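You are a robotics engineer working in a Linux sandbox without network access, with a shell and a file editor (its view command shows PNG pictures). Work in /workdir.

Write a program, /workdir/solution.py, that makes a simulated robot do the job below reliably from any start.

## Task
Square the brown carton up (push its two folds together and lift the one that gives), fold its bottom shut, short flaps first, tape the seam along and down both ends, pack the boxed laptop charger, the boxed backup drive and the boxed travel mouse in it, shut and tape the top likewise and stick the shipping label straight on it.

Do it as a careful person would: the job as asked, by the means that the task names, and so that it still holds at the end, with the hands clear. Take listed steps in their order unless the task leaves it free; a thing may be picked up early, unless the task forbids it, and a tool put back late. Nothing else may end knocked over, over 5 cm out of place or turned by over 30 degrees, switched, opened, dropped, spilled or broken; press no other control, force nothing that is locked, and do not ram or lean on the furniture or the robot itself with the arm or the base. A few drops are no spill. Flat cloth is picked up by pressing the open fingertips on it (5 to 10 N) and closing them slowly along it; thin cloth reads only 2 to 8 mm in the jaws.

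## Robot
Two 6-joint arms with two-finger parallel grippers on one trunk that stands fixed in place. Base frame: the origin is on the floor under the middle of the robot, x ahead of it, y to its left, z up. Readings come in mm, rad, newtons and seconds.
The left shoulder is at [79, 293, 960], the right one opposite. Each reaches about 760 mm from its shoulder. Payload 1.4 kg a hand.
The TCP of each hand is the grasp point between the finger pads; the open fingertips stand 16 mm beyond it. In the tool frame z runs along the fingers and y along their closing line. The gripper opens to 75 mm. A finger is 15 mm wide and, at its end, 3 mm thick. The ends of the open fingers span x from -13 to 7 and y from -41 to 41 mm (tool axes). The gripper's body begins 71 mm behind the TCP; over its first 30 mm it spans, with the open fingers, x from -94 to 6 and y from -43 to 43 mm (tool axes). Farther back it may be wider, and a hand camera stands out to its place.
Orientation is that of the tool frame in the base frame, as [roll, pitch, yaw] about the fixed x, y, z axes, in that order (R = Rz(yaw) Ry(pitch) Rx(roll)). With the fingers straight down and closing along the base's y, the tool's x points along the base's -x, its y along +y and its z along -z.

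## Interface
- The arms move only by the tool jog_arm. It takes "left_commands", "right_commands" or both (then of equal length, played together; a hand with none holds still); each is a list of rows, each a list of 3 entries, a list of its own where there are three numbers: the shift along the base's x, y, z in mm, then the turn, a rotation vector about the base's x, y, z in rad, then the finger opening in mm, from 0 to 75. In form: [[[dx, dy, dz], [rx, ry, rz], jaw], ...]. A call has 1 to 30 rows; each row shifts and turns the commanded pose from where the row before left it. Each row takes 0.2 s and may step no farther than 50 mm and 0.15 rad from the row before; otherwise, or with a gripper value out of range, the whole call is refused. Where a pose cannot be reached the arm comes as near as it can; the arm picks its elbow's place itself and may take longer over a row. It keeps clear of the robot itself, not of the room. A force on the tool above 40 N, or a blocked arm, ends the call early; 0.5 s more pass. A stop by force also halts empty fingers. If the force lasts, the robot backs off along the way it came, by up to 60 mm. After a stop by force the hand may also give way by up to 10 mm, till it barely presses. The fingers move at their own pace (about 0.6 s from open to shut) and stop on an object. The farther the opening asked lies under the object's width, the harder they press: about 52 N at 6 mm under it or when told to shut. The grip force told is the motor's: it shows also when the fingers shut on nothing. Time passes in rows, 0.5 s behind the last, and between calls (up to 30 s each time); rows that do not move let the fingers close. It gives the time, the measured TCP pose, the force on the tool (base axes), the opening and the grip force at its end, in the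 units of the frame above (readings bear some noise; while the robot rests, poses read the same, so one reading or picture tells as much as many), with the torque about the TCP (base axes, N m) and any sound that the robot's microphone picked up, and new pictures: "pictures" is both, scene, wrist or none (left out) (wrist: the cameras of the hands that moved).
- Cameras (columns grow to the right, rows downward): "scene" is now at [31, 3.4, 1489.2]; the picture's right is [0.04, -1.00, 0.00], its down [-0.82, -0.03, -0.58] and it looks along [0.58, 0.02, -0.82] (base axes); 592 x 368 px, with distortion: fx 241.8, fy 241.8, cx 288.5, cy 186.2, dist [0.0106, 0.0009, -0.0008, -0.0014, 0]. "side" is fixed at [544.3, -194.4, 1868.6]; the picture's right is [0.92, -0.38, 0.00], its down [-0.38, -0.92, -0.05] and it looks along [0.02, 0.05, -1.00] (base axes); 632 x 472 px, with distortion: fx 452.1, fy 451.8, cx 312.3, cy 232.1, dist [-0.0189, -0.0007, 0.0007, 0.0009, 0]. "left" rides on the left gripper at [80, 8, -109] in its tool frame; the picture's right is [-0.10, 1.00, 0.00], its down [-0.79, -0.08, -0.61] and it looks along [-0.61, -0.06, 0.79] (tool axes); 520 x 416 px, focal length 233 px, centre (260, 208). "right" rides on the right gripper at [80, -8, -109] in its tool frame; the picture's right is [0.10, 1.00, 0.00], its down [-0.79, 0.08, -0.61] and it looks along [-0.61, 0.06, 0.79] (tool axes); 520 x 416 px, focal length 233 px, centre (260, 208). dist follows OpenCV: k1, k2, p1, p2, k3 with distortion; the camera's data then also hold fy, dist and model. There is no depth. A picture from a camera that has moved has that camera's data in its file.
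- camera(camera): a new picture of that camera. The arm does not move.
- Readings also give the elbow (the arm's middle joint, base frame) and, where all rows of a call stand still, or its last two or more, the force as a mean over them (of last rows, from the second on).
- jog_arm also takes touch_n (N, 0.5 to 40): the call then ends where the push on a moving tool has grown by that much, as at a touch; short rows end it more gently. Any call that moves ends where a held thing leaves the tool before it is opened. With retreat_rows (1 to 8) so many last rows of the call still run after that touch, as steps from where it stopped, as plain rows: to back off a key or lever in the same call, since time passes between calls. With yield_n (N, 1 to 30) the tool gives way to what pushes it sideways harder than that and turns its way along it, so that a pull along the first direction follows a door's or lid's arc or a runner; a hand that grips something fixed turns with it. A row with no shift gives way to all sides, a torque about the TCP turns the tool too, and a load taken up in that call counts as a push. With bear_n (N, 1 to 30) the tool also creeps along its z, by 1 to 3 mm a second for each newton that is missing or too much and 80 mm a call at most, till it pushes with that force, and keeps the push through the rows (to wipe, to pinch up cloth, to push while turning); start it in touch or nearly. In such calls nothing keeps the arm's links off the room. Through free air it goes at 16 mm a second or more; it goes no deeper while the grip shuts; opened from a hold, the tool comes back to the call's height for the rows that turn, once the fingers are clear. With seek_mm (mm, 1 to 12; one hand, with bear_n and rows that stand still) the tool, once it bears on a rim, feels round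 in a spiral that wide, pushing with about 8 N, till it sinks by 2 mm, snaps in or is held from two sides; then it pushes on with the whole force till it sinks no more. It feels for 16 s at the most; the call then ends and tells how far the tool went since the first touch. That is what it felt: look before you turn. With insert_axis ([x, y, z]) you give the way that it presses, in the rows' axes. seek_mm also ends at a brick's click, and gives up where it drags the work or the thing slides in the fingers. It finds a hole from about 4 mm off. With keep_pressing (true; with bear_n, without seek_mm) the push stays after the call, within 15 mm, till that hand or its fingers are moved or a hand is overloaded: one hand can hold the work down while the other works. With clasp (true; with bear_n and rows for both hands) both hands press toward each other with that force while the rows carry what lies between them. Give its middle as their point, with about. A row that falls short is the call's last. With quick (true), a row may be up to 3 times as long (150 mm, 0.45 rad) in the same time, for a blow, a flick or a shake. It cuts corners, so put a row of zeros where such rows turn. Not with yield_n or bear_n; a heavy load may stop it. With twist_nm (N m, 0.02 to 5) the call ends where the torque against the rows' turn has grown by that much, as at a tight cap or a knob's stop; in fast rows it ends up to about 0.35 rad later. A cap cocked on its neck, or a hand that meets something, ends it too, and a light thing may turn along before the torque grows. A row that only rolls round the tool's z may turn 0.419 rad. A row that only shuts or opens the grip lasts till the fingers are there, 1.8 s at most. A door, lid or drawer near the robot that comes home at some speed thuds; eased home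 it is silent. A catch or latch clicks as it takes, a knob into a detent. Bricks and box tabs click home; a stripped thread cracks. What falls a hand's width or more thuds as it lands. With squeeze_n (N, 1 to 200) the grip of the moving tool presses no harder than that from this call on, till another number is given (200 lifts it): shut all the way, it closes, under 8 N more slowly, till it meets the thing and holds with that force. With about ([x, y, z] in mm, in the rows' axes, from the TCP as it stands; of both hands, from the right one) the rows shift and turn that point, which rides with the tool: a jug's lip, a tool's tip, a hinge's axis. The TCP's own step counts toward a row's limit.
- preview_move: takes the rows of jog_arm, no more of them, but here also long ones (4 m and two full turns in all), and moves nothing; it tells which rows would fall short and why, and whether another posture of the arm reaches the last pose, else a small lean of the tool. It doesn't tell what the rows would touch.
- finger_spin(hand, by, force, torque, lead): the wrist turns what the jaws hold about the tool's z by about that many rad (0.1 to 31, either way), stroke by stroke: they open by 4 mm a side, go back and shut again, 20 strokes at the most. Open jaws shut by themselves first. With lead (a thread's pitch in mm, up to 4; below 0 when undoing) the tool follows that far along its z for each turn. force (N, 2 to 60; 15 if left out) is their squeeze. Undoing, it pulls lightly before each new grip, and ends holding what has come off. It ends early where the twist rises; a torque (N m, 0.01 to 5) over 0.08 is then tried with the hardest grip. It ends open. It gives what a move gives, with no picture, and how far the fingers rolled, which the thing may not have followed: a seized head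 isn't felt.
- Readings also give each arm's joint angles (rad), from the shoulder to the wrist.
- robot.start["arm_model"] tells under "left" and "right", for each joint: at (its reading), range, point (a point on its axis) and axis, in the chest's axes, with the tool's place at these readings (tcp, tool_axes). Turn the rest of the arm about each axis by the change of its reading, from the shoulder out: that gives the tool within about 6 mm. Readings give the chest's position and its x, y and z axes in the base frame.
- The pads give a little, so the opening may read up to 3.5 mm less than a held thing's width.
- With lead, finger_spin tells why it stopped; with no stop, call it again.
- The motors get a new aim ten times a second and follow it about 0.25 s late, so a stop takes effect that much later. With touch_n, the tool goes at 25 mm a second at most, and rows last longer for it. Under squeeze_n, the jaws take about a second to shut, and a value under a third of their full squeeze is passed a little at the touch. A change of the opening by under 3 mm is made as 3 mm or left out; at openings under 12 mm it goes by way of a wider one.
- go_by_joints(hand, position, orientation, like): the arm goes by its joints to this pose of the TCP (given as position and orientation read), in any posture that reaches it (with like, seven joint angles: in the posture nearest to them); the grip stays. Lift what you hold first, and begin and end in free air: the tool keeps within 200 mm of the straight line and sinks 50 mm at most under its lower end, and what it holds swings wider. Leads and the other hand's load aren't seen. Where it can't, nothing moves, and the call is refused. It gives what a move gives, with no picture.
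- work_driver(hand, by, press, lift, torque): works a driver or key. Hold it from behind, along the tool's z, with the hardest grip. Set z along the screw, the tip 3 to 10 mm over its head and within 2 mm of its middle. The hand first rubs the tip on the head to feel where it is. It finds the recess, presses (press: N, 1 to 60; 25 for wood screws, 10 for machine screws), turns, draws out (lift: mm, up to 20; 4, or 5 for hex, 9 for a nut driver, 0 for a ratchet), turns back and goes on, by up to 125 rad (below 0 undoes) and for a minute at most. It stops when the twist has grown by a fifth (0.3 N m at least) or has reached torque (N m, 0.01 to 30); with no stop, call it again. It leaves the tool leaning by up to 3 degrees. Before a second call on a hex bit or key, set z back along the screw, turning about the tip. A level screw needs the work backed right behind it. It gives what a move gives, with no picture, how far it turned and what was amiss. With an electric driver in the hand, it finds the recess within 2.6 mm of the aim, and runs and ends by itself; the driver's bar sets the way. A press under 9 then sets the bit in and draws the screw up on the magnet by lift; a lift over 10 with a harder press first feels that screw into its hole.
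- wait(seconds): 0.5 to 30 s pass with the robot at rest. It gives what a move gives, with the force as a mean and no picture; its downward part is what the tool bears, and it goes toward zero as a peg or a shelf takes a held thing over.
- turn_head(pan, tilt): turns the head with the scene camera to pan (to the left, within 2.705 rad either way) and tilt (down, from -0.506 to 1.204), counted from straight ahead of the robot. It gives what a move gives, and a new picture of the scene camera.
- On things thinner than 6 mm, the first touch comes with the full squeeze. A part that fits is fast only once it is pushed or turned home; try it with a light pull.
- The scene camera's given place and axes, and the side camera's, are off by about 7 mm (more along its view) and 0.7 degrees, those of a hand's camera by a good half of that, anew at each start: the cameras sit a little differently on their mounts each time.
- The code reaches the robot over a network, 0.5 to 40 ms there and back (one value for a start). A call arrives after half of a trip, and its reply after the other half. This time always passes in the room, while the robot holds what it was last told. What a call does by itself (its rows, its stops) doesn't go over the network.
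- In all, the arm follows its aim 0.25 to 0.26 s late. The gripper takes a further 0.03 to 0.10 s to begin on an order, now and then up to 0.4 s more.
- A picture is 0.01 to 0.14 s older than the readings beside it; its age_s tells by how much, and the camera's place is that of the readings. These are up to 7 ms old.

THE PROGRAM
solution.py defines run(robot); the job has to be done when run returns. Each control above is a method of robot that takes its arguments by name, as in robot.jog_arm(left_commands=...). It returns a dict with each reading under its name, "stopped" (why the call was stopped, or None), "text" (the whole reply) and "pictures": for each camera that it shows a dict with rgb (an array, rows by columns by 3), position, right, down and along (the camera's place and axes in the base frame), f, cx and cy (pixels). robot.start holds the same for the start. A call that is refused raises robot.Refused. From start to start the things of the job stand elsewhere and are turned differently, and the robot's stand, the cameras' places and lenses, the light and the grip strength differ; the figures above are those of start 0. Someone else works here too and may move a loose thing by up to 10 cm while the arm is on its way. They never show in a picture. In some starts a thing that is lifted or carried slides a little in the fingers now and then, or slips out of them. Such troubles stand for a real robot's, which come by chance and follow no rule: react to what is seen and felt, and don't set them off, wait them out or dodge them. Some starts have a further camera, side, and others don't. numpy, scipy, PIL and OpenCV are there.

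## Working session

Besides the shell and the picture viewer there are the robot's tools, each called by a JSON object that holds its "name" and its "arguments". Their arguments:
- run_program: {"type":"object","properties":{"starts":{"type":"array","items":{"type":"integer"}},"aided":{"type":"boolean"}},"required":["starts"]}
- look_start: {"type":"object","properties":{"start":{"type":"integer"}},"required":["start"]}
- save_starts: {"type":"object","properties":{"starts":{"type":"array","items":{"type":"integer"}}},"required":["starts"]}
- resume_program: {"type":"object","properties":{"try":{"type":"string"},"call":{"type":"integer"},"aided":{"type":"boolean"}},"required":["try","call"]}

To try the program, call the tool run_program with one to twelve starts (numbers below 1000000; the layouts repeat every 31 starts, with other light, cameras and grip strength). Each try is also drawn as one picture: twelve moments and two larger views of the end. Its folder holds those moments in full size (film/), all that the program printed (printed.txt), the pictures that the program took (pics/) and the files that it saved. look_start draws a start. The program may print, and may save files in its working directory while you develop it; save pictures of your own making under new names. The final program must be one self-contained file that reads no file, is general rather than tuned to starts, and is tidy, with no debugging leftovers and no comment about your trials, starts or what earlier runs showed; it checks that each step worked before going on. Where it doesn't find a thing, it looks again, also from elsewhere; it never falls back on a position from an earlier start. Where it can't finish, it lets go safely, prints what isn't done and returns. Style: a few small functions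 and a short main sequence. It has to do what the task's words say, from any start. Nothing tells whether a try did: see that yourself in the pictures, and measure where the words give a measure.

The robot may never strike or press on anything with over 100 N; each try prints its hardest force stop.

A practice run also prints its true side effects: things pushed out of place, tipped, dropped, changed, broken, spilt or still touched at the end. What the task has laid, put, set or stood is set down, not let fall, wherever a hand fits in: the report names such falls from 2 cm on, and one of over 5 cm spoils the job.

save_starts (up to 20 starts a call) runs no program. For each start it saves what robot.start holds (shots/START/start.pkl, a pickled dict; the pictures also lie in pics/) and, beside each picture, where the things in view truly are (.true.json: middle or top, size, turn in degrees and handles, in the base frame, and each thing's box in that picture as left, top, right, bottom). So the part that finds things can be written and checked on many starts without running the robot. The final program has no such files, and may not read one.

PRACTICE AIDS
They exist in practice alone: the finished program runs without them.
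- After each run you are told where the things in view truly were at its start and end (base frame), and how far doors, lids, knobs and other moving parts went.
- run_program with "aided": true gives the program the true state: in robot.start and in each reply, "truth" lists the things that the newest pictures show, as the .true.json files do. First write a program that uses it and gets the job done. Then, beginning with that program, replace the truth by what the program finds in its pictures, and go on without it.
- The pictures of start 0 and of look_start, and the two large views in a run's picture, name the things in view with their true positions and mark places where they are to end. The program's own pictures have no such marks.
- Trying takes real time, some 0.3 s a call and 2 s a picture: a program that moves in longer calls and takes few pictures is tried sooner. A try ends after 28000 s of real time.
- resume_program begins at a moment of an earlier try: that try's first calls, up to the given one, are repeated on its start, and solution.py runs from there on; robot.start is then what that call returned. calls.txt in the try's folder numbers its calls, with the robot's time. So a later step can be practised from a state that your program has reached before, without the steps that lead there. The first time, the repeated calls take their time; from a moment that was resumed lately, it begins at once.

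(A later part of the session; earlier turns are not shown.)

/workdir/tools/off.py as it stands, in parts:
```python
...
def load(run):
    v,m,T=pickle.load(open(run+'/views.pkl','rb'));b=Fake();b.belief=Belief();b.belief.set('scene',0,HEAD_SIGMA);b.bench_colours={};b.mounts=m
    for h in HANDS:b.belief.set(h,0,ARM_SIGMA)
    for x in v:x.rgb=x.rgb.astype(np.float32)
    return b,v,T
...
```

View /workdir/v/g.png

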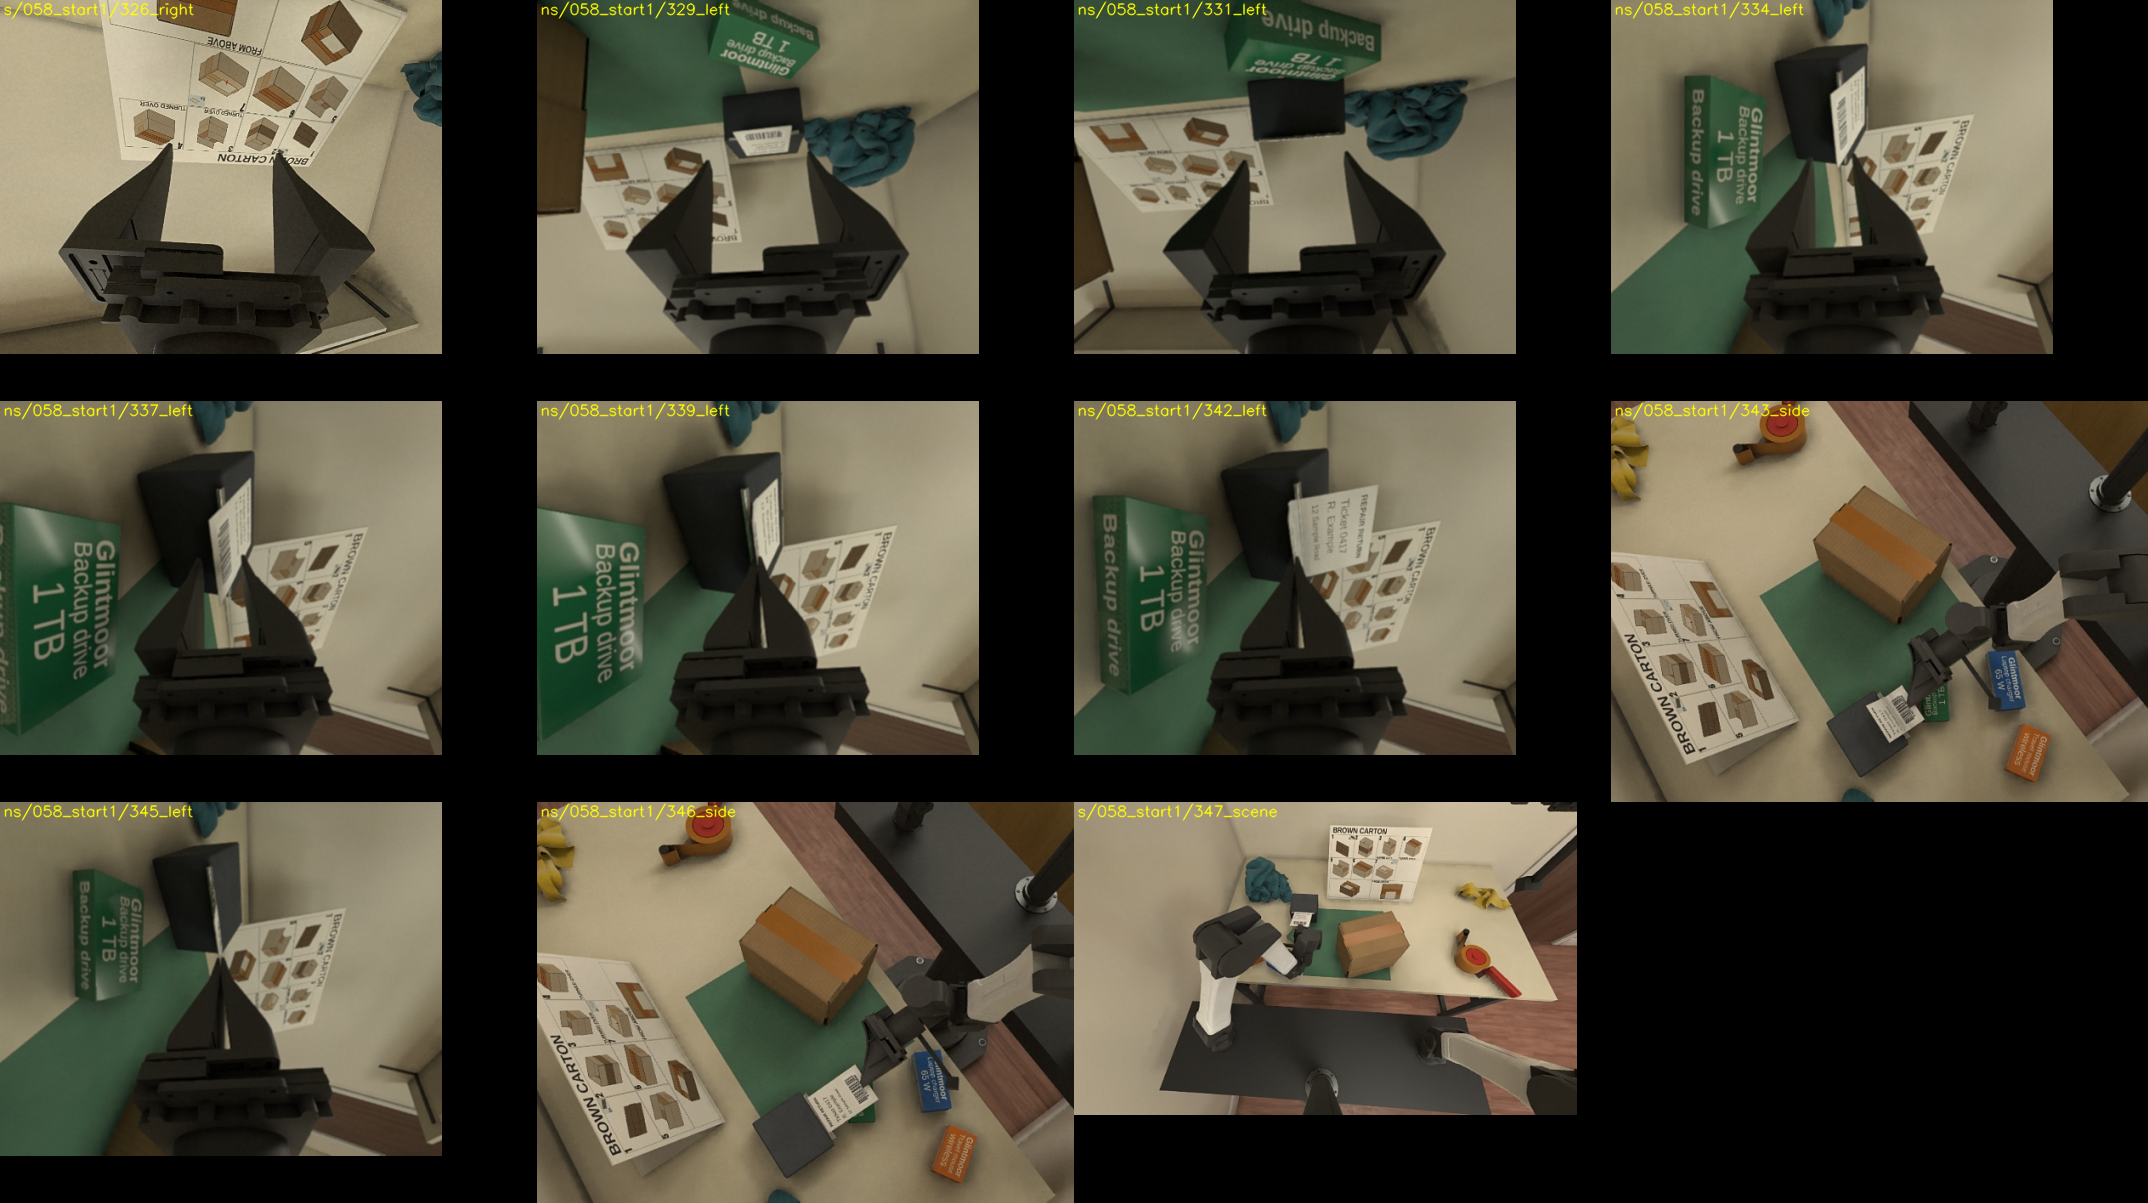

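```bash
cd /workdir; python3 - <<'E'
import cv2,numpy as np
a=cv2.imread('runs/058_start1/pics/326_right.png')[0:190,140:440][::-1,::-1]
b=cv2.imread('runs/050_start1/pics/292_right.png')[40:230,30:250][::-1,::-1]
cv2.imwrite('v/g.png',np.hstack([cv2.resize(np.ascontiguousarray(x),None,fx=3.3,fy=3.3,interpolation=cv2.INTER_CUBIC) for x in(a,b)]))
E
grep -h -i "goal\|label" shots/1/pics/*.true.json | head -0; python3 - <<'E'
import json,glob
for f in glob.glob('/workdir/shots/1/pics/*side*.true.json'):
    d=json.load(open(f));d=d if isinstance(d,list) else d.get('things',d)
    print([ (t['name']) for t in d])
E
```

```text
['brown carton', 'boxed laptop charger', 'brown carton inside', 'boxed backup drive', 'boxed travel mouse', 'shipping label', 'brown carton left bottom flap', 'brown carton front bottom flap', 'brown carton left wall', 'brown carton back bottom flap', 'brown carton back wall', 'brown carton left top flap', 'brown carton front top flap', 'brown carton back top flap', 'label feeder']
```

View /workdir/v/g.png

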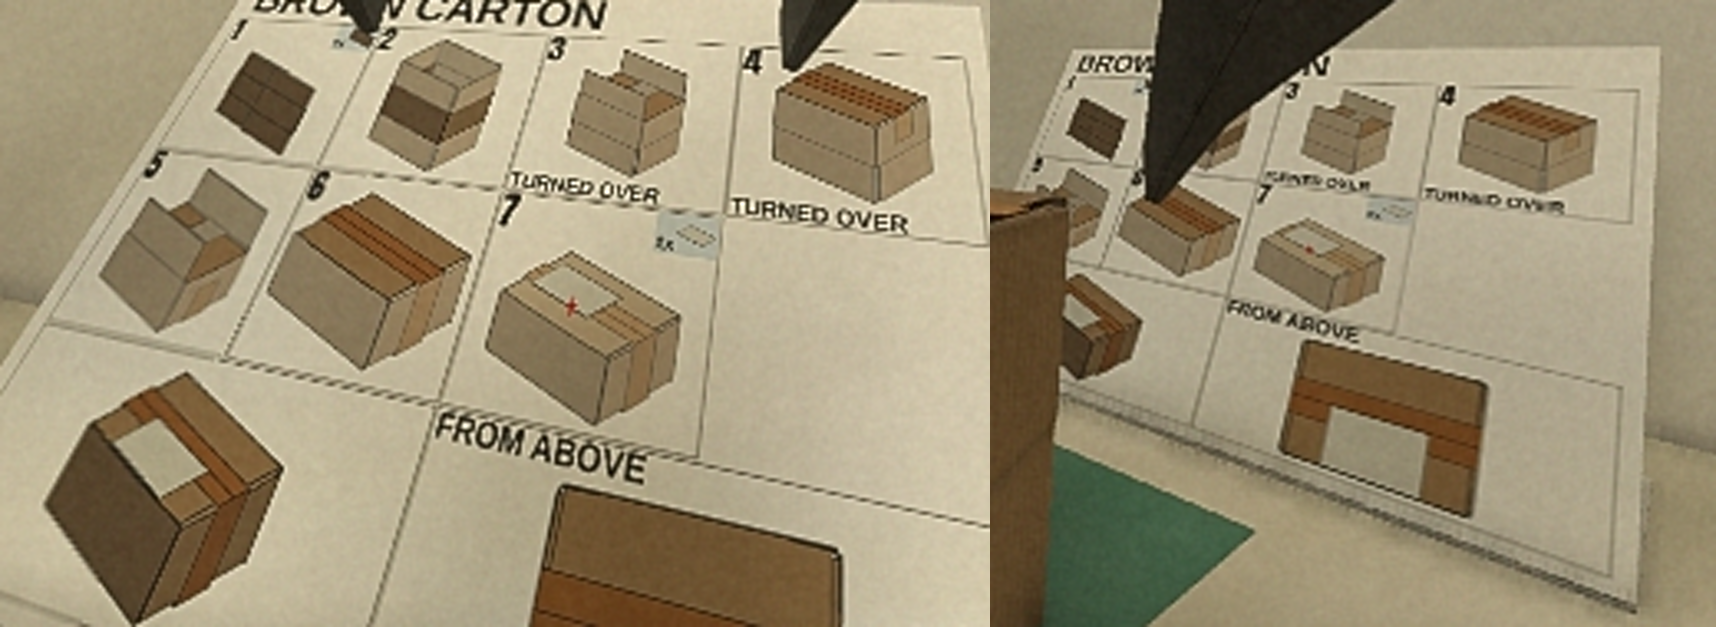

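```bash
cd /workdir && wc -l src/*.py tools/kit.py && cat src/10_base.py src/40_arms.py
```

```text
  138 src/10_base.py
  320 src/20_sight.py
   84 src/30_things.py
  145 src/40_arms.py
  101 src/45_plan.py
   76 src/50_survey.py
   35 src/60_gun.py
  107 src/62_square.py
  144 src/64_flaps.py
   42 src/66_tape.py
   55 src/68_turn.py
   98 tools/kit.py
 1345 total
"""Square up a flat carton, shut and tape its bottom, pack it, shut and tape its top, label it.

Lengths are in mm, forces in N, angles in degrees (joint angles and rotation vectors in rad).
"""
from collections import namedtuple
from functools import partial
from itertools import cycle

import cv2
import numpy as np
from scipy.spatial.distance import cdist
from scipy.spatial.transform import Rotation

X, Y, Z = np.eye(3)
ZERO = np.zeros(3)
HANDS = ('left', 'right')
BENCH, ROOM_LEFT = 740.0, 480.0


class Trouble(Exception):
    """A step did not work."""


# ---------------------------------------------------------------- geometry

def unit(v):
    return np.asarray(v, float) / np.linalg.norm(v)


def rot(vector):
    return cv2.Rodrigues(np.asarray(vector, float))[0]


def rotvec(matrix):
    return Rotation.from_matrix(matrix).as_rotvec()


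def turn(axis, degrees):
    return rot(np.asarray(axis) * np.radians(degrees))


def mix(a, b, degrees):
    """Direction a, swung by an angle toward the perpendicular direction b."""
    return a * np.cos(np.radians(degrees)) + b * np.sin(np.radians(degrees))


def level(heading):
    return mix(X, Y, heading)


def heading_of(v):
    return np.degrees(np.arctan2(v[1], v[0]))


def wrap(degrees, period=360):
    return (degrees + period / 2) % period - period / 2


def on_bench(p, height=0.0):
    return np.array([p[0], p[1], BENCH + height])


def frame(fingers, camera_side):
    """Tool frame with the fingers along one direction and the camera toward another."""
    z = unit(fingers)
    x = unit(camera_side - z * (z @ camera_side))
    return np.column_stack([x, np.cross(z, x), z])


def reaching(heading, slope, roll=0.0):
    """Tool frame whose fingers point along a heading and down by a slope, camera below."""
    ahead = level(heading)
    return frame(mix(ahead, -Z, slope), mix(-Z, -ahead, slope)) @ turn(Z, roll)


# ---------------------------------------------------------------- the arms' build

JOINT_MIN = np.array([-2.583, -1.536, 0.035, -1.536, 0.035, -2.059])
JOINT_MAX = np.array([3.019, 2.059, 3.054, 1.536, 3.107, 2.059])
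STIFFNESS = np.array([330e3, 400e3, 280e3, 14e3, 12e3, 10e3])
LINKS = np.array([[0, 0, 0], [20, 0, 0], [20, 0, 264], [265, 0, 324], [339, 0, 324],
                  [374.3, 0, 324], [505.3, 0, 280.0]])
LINK_WEIGHTS, FLEX = [0, 0, 12, 5, 4.5, 8, 3], 1.05e-6
SIDE = {'left': 1, 'right': -1}
TIP = np.array([-3, 0, 16.0])


def shoulder(hand):
    return np.array([60, 300 * SIDE[hand], 960.0])


def forward(hand, joints):
    """Points on the six joint axes and the TCP, the tool frame, and the axes."""
    side = SIDE[hand]
    points = LINKS + shoulder(hand)
    axes = np.array([-side * Z, Y, Y, Y, side * Z, -side * X])
    tool = np.column_stack([-Z, Y, X])
    for j, angle in enumerate(joints - np.array([0, 0, np.pi / 2, 0, np.pi / 2, 0])):
        step = rot(axes[j] * angle)
        points[j + 1:] = points[j] + (points[j + 1:] - points[j]) @ step.T
        axes[j + 1:] = axes[j + 1:] @ step.T
        tool = step @ tool
    return points, tool, axes


def inverse(hand, tcp, tool):
    """Joint angles for a pose, and the room (degrees, or mm / 2 of reach) left to the limits."""
    side = SIDE[hand]
    wrist = tcp - tool @ [44, 0, 166.3] - shoulder(hand)
    swing = np.arctan2(wrist[1], wrist[0])
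    local = rot(-swing * Z) @ tool
    pitch = np.arctan2(-local[2, 2], local[0, 2])
    pitch += 2 * np.pi * (pitch < -2)
    yaw = np.arcsin(np.clip(local[1, 2], -1, 1))
    out = np.hypot(wrist[0], wrist[1]) - 20 - 74 * np.cos(pitch)
    up = wrist[2] + 74 * np.sin(pitch)
    upper, fore, span = 264, np.hypot(245, 60), np.hypot(out, up)
    bend = np.arccos(np.clip((span ** 2 + upper ** 2 - fore ** 2) / (2 * span * upper), -1, 1))
    lift = np.arctan2(out, up) - bend
    dip = np.arctan2(upper * np.cos(lift) - up, out - upper * np.sin(lift)) + np.arctan2(60, 245)
    rest = (rot(pitch * Y) @ rot(yaw * Z)).T @ local
    joints = np.array([-side * swing, lift, dip - lift + np.pi / 2, pitch - dip,
                       np.pi / 2 + side * yaw, -side * np.arctan2(rest[2, 1], rest[1, 1])])
    room = np.degrees(min((joints - JOINT_MIN).min(), (JOINT_MAX - joints).min()))
    return joints, min(room, (upper + fore - span) / 2)


def droop(hand, joints):
    """How far the links bend under their own weight, as joint angles."""
    points, _, axes = forward(hand, joints)
    moments = np.cross(points[None] - points[:6, None], -Z) * np.triu([LINK_WEIGHTS] * 6)[..., None]
    return FLEX * (axes * moments.sum(1)).sum(1)


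def true_arm(hand, joints, errors):
    """Like forward, for an arm whose errors are six joint offsets and a shift."""
    points, tool, axes = forward(hand, joints + errors[:6] + droop(hand, joints))
    return points + errors[6:9], tool, axes


# ---------------------------------------------------------------- moving the arms

Aim = namedtuple('Aim', 'point tool jaw force at', defaults=(None, ZERO, TIP))
Aim.__doc__ = 'The tool point at goes to point and exerts force there; jaw None leaves the grip.'
GIVE = np.r_[[0.28] * 3, [0.03] * 3]
REST = np.array([0.0, -0.3, 1.35, 0.55, 1.57, 0.0])


def tcp_of(aim):
    return aim.point - aim.tool @ aim.at


def aim_of(hand, joints):
    points, tool, _ = forward(hand, joints)
    return Aim(points[-1] + tool @ TIP, tool)


def between(a, b, share):
    start = tcp_of(a) + a.tool @ b.at
    return Aim(start + share * (b.point - start), rot(share * rotvec(b.tool @ a.tool.T)) @ a.tool,
               b.jaw, a.force + share * (b.force - a.force), b.at)


class Bot:
    """The robot, with its arms' errors taken out as far as the pictures have shown them."""

    def __init__(self, robot):
        self.robot, self.reply, self.belief = robot, robot.start, Belief()
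        self.belief.set('scene', 0, HEAD_SIGMA)
        self.mounts, self.sent, self.aims, self.bench_colours = {}, {}, {}, {}
        self.jaws = dict.fromkeys(HANDS, 75.0)
        self.loads = dict.fromkeys(HANDS, (0.0, ZERO))
        for hand in HANDS:
            self.belief.set(hand, 0, ARM_SIGMA)
            self.take_up(hand)
            (tcp, tool), (eye, axes) = self.sent[hand], camera_pose(robot.start['pictures'][hand])
            self.mounts[hand] = tool.T @ (eye - tcp), tool.T @ axes

    def note(self, *words):
        pass

    def take_up(self, hand):
        """Go on from where the hand has got to."""
        self.sent[hand] = (np.array(self.reply[hand + '_position'], float),
                           Rotation.from_euler('xyz', self.reply[hand + '_orientation']).as_matrix())
        self.aims[hand] = self.where(hand)

    def readings(self, hand):
        return np.delete(self.reply[hand + '_joint angles'], 2)

    def joints(self, hand):
        """The joint readings, less what the links give under load."""
        return self.readings(hand) - GIVE * (inverse(hand, *self.sent[hand])[0] - self.readings(hand))

    def where(self, hand, at=TIP):
        points, tool, _ = true_arm(hand, self.joints(hand), self.belief[hand])
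        return Aim(points[-1] + tool @ at, tool, at=at)

    def gap(self, hand):
        return self.reply[hand + '_finger_gap']

    def force(self, hand):
        return np.array(self.reply.get(hand + '_mean force', self.reply[hand + '_contact_force']))

    def shifted(self, hand, shift=ZERO, **changes):
        return self.aims[hand]._replace(point=self.aims[hand].point + shift, **{'jaw': None, **changes})

    def command(self, hand, aim):
        """The joint command that brings the true tool to the aim, bearing its force and load."""
        errors = self.belief[hand]
        joints = inverse(hand, tcp_of(aim) - errors[6:9], aim.tool)[0]
        points, _, axes = forward(hand, joints)
        weight, middle = self.loads[hand]
        moments = (np.cross(aim.point - points[:6], aim.force)
                   + np.cross(tcp_of(aim) + aim.tool @ middle - points[:6], weight * Z))
        bearing = (1 + GIVE) * (axes * moments).sum(1) / STIFFNESS
        return joints - errors[:6] - droop(hand, joints) + bearing

    def move(self, speed=25, swing=0.11, hold=1, **paths):
        """Move the named hands in step, on straight lines through an aim or a list of aims."""
        paths = {hand: path if isinstance(path, list) else [path] for hand, path in paths.items()}
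        steps = {hand: [] for hand in paths}
        for stage in zip(*paths.values()):
            legs = [(hand, self.aims[hand], goal) for hand, goal in zip(paths, stage)]
            count = int(max(max(np.linalg.norm(b.point - between(a, b, 0).point) / speed,
                                np.linalg.norm(rotvec(b.tool @ a.tool.T)) / swing,
                                np.linalg.norm(b.force - a.force) / 4) for _, a, b in legs) + 0.999) or 1
            for hand, a, b in legs:
                steps[hand] += [(self.command(hand, between(a, b, (k + 1) / count)), b.jaw) for k in range(count)]
                self.aims[hand] = b
        self.play(steps, hold)

    def travel(self, hold=1, **goals):
        """Move the named hands through free air by their joints, to aims or joint angles."""
        legs = {}
        for hand, goal in goals.items():
            goal = goal if isinstance(goal, Aim) else aim_of(hand, goal)
            legs[hand] = inverse(hand, *self.sent[hand])[0], self.command(hand, goal), goal.jaw
            self.aims[hand] = goal
        count = int(max(abs(b - a) @ [9, 6, 6, 5, 5, 4] for a, b, _ in legs.values()) * 0.8) + 2
        shares = (1 - np.cos(np.pi * np.arange(1, count + 1) / count)) / 4 + np.arange(1, count + 1) / count / 2
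        self.play({hand: [(a + share * (b - a), jaw) for share in shares]
                   for hand, (a, b, jaw) in legs.items()}, hold)

    def grip(self, hand, jaw):
        self.move(hold=3, **{hand: self.shifted(hand, jaw=jaw)})
        return self.gap(hand)

    def play(self, steps, hold):
        """Send joint commands as rows; a call that is cut short is a trouble."""
        rows = {hand: [] for hand in steps}
        for stage in zip(*steps.values()):
            changes = {}
            for hand, (joints, jaw) in zip(steps, stage):
                points, tool, _ = forward(hand, np.clip(joints, JOINT_MIN + [0, 0, 0.15, 0, 0, 0] + 0.005,
                                                        JOINT_MAX - 0.005))
                changes[hand] = points[-1] - self.sent[hand][0], rotvec(tool @ self.sent[hand][1].T)
                self.sent[hand] = points[-1], tool
                self.jaws[hand] = self.jaws[hand] if jaw is None else float(jaw)
            parts = int(max(max(np.linalg.norm(shift) / 49, np.linalg.norm(spin) / 0.147)
                            for shift, spin in changes.values())) + 1
            for hand, (shift, spin) in changes.items():
                rows[hand] += [[(shift / parts).tolist(), (spin / parts).tolist(), self.jaws[hand]]] * parts
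        for hand in rows:
            rows[hand] += [[[0, 0, 0], [0, 0, 0], self.jaws[hand]]] * hold
        for first in range(0, len(rows[hand]), 30):
            self.reply = self.robot.jog_arm(
                pictures='none', **{hand + '_commands': rows[hand][first:first + 30] for hand in rows})
            if self.reply['stopped'] or 'out of reach' in self.reply['text']:
                for hand in rows:
                    self.take_up(hand)
                raise Trouble(self.reply['stopped'] or 'a pose is out of reach')

    def snap(self, camera):
        picture = self.robot.camera(camera=camera)['pictures'][camera]
        if camera == 'scene':
            view = View(camera, picture)
        else:
            view = View(camera, picture, self.joints(camera), self.mounts[camera])
        view.place(self.belief)
        if camera in self.bench_colours:
            view.classify(self.bench_colours[camera])
        return view
```

```bash
cd /workdir && cat src/45_plan.py src/30_things.py
```

```text
# ---------------------------------------------------------------- keeping clear

HAND_BALLS = np.array(
    [[x, side * (2 + 3 * t), 16 - 87 * t, 3 + 2 * t, side] for t in np.linspace(0.15, 1, 6)
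     for x in np.linspace(-9 - 81 * t, 3, 2 + int(4 * t)) for side in (1, -1)]
    + [[x, y, z, 10, 0] for x in range(-84, 0, 20) for y in (-33, 0, 33) for z in (-81, -93)]
    + [[x, y, -88, 10, 0] for x in (-84, -60) for y in (-58, 58)]
    + [[-44, 0, z, 34, 0] for z in (-115, -140, -166)]
    + [[x, 0, -116, 7, 0] for x in range(0, 61, 15)] + [[83, 0, -109, 19, 0]], float)


def balls(hand, aim, jaw):
    """Centres and radii of balls that fill the hand and the forearm, and the room to the limits."""
    joints, room = inverse(hand, tcp_of(aim), aim.tool)
    points = forward(hand, joints)[0]
    local = HAND_BALLS[:, :3] + HAND_BALLS[:, 4:] * jaw / 2 * Y
    centres = np.vstack([tcp_of(aim) + local @ aim.tool.T, np.linspace(points[2], points[3], 7),
                         np.linspace(points[3], points[4], 2)])
    return centres, np.r_[HAND_BALLS[:, 3], [36] * 7, 42, 42], room


def obstacles(bot, ignore=()):
    return [faces(solid) for name in bot.belief.shapes if name not in ('mat', *ignore)
            for solid in bot.belief.solids(name)]


def ease(bot, hand, aim, jaw, walls, other=None):
    """How freely the hand stands there: the least of its clearance (mm) and its joints' room."""
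    centres, radii, room = balls(hand, aim, jaw)
    gaps = np.min([centres[:, 2] - BENCH, ROOM_LEFT - centres[:, 1]]
                  + [(centres @ normals.T - offsets).max(1) for normals, offsets in walls], 0) - radii
    if other is not None:
        gaps = np.minimum(gaps, (cdist(centres, other[0]) - other[1]).min(1) - radii - 10)
    from_tip = np.r_[TIP[2] - HAND_BALLS[:, 2], [100] * 9]
    return min(2 * room, ((gaps + 2) / np.clip(from_tip / 100, 0.15, 1)).min())


def other_hand(hand):
    return HANDS[hand == 'left']


def choose(bot, hand, plans, scenes, beside=(None,), enough=25):
    """The plan (a list of aims) whose tightest aim is the easiest; earlier plans win ties.

    scenes are the obstacles, and beside the other hand's aims, at each step of a plan.
    """
    mate = other_hand(hand)
    others = [aim and balls(mate, aim, bot.jaws[mate] if aim.jaw is None else aim.jaw) for aim in beside]
    best, best_ease = None, -np.inf
    for plan in plans:
        least, jaw = enough, bot.jaws[hand]
        for aim in plan:
            if least > best_ease:
                least = min(least, 2 * inverse(hand, tcp_of(aim), aim.tool)[1])
        for aim, walls, other in zip(plan, cycle(scenes), cycle(others)):
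            jaw = jaw if aim.jaw is None else aim.jaw
            if least > best_ease:
                least = min(least, ease(bot, hand, aim, jaw, walls, other))
        if least > best_ease:
            best, best_ease = plan, least
    bot.note('ease', hand, round(best_ease), describe(best[0].tool))
    if best_ease < 0:
        raise Trouble(f'the {hand} hand finds no room')
    return best


def describe(tool):
    heading, slope = heading_of(tool[:, 2]), np.degrees(np.arcsin(-tool[2, 2]))
    return round(heading), round(slope), round(heading_of((reaching(heading, slope).T @ tool)[:, 0]))


TOOLS = [reaching(heading, slope, roll) for slope in (60, 70, 50, 80, 40, 30, 20)
         for heading in range(-140, 141, 20) for roll in range(-180, 180, 30)]


def go(bot, hand, goal, ignore=()):
    """Travel through free air to an aim or to joint angles, by the clearest of a few ways."""
    end = inverse(hand, tcp_of(goal), goal.tool)[0] if isinstance(goal, Aim) else goal
    start, walls, mate = bot.readings(hand), obstacles(bot, ignore), other_hand(hand)
    other = balls(mate, bot.where(mate), bot.jaws[mate])
    raised = [np.r_[q[0], REST[1:3], q[3:]] for q in (start, end)]
    ways = [[], [(start + end) / 2 + [0, -0.3, -0.1, 0.2, 0, 0]], [(start + end) / 4 + REST / 2], [REST], raised]

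    def way_ease(way):
        stops = [start, *way, end]
        return min(20, *(ease(bot, hand, aim_of(hand, np.clip(q, JOINT_MIN + 0.2, JOINT_MAX - 0.2)), 75, walls, other)
                         for a, b in zip(stops, stops[1:]) for q in np.linspace(a, b, 9)[1:-1]))
    for joints in max(ways, key=way_ease):
        bot.travel(hold=0, **{hand: joints})
    bot.travel(**{hand: goal})


def pointing_at(hand, target, distance):
    """Aims from which the hand's camera has the target in the free half of its picture."""
    straight = heading_of(target - shoulder(hand))
    for slope in (55, 45, 65, 35):
        for heading in straight - SIDE[hand] * np.array([25, 10, 40, -5]):
            tool = reaching(heading, slope)
            yield [Aim(target - tool @ [10, 0, distance], tool, 75)]


# ---------------------------------------------------------------- the things' shapes

ITEMS = {'charger': ('blue', 120, 55, 34), 'drive': ('green', 100, 52, 24), 'mouse': ('orange', 95, 56, 36)}
LONG, SHORT, FLAP, BOARD = 210.0, 150.0, 76.0, 3.5
WALL = 91.0
UPSIDE_DOWN, UPRIGHT = WALL + FLAP, WALL + BOARD


def placed(pose):
    """Origin on the bench and the two level axes of a pose [x, y, turn, ...]."""
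    return on_bench(pose), level(pose[2]), level(pose[2] + 90)


def mat_shape(pose):
    origin, u, v = placed(pose)
    return [slab('mat', origin, 179.7 * u, 179.7 * v, 0.1 * Z)]


def item_shape(name, pose):
    colour, length, width, height = ITEMS[name]
    origin, u, v = placed(pose)
    return [slab(colour, origin, (length - 0.7) / 2 * u, (width - 0.7) / 2 * v, (height - 0.5) * Z)]


def creases(pose):
    """The four creases of the lying carton [x, y, turn, opening]: the low fold first, the high third."""
    origin, u, _ = placed(pose)
    low, up = origin - LONG / 2 * u + BOARD * Z, SHORT * mix(u, Z, pose[3])
    return [low, low + LONG * u, low + LONG * u + up, low + up]


def tube_shape(pose):
    """The carton lying on a long wall; its bottom flaps point toward -v."""
    v, corners, solids = placed(pose)[2], creases(pose), []
    for k, (a, b) in enumerate(zip(corners, corners[1:] + corners[:1])):
        along, half = unit(b - a), WALL / 2 - 4 * (k % 2)
        skin = BOARD * np.cross(v, along)
        solids.append(slab('card', (a + b) / 2, (b - a) / 2, half * v, skin))
        solids.append(slab('card', (a + b) / 2, (b - a) / 2 - 3 * along, (half + FLAP) * v, skin))
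    return solids


def flat_shape(pose):
    return tube_shape([*pose[:3], 2])


def hinges(rim, pose):
    """Middle, half length and inward direction of the upper hinges of the standing carton.

    The pose is [x, y, turn, skew, then the four flaps' angles]; turn is the heading of its
    left end, and the hinges come in the order left, right, near, far.
    """
    middle, along, across = on_bench(pose, rim), level(pose[2]), level(pose[2] - 90 + pose[3])
    ends = [(middle + side * (LONG + BOARD) / 2 * along - 4 * Z, SHORT / 2 * across, side * np.cross(across, Z))
            for side in (1, -1)]
    return ends + [(middle - side * (SHORT + BOARD) / 2 * across, LONG / 2 * along, side * np.cross(along, Z))
                   for side in (1, -1)]


def box_shape(rim, pose):
    solids = []
    for (middle, half, inward), angle in zip(hinges(rim, pose), pose[4:]):
        drop, flap = (middle[2] - BENCH) / 2 * Z, FLAP / 2 * mix(Z, inward, angle)
        skin = BOARD * mix(-inward, Z, angle)
        solids.append(slab('card', middle - drop + BOARD / 2 * inward, half, drop, -BOARD * inward))
        solids.append(slab('card', middle + flap - skin / 2, half - 3 * unit(half), flap, skin))
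    return solids


def gun_shape(pose):
    """The tape gun on its side, about the roll's middle; u runs from the handle to the roller."""
    origin, u, v = placed(pose)
    ring = np.array([mix(u, v, angle) for angle in range(0, 360, 20)])
    return [prism('tape', origin + 4 * Z + 54 * ring, 50 * Z), prism('red', origin + 53 * Z + 38.3 * ring, 2 * Z),
            slab('red', origin - 127 * u - 26.5 * v + 14 * Z, 64 * u, 10.5 * v, 30 * Z)]


def feeder_shape(pose):
    """The label feeder and the label on it, about the label's middle; u runs across the label."""
    origin, u, v = placed(pose)
    return [slab('dark', origin + 26 * v, 60 * u, 59 * v, 74 * Z),
            slab('white', origin + 75 * Z, 38.5 * u, 57.5 * v, 0.1 * Z)]
```

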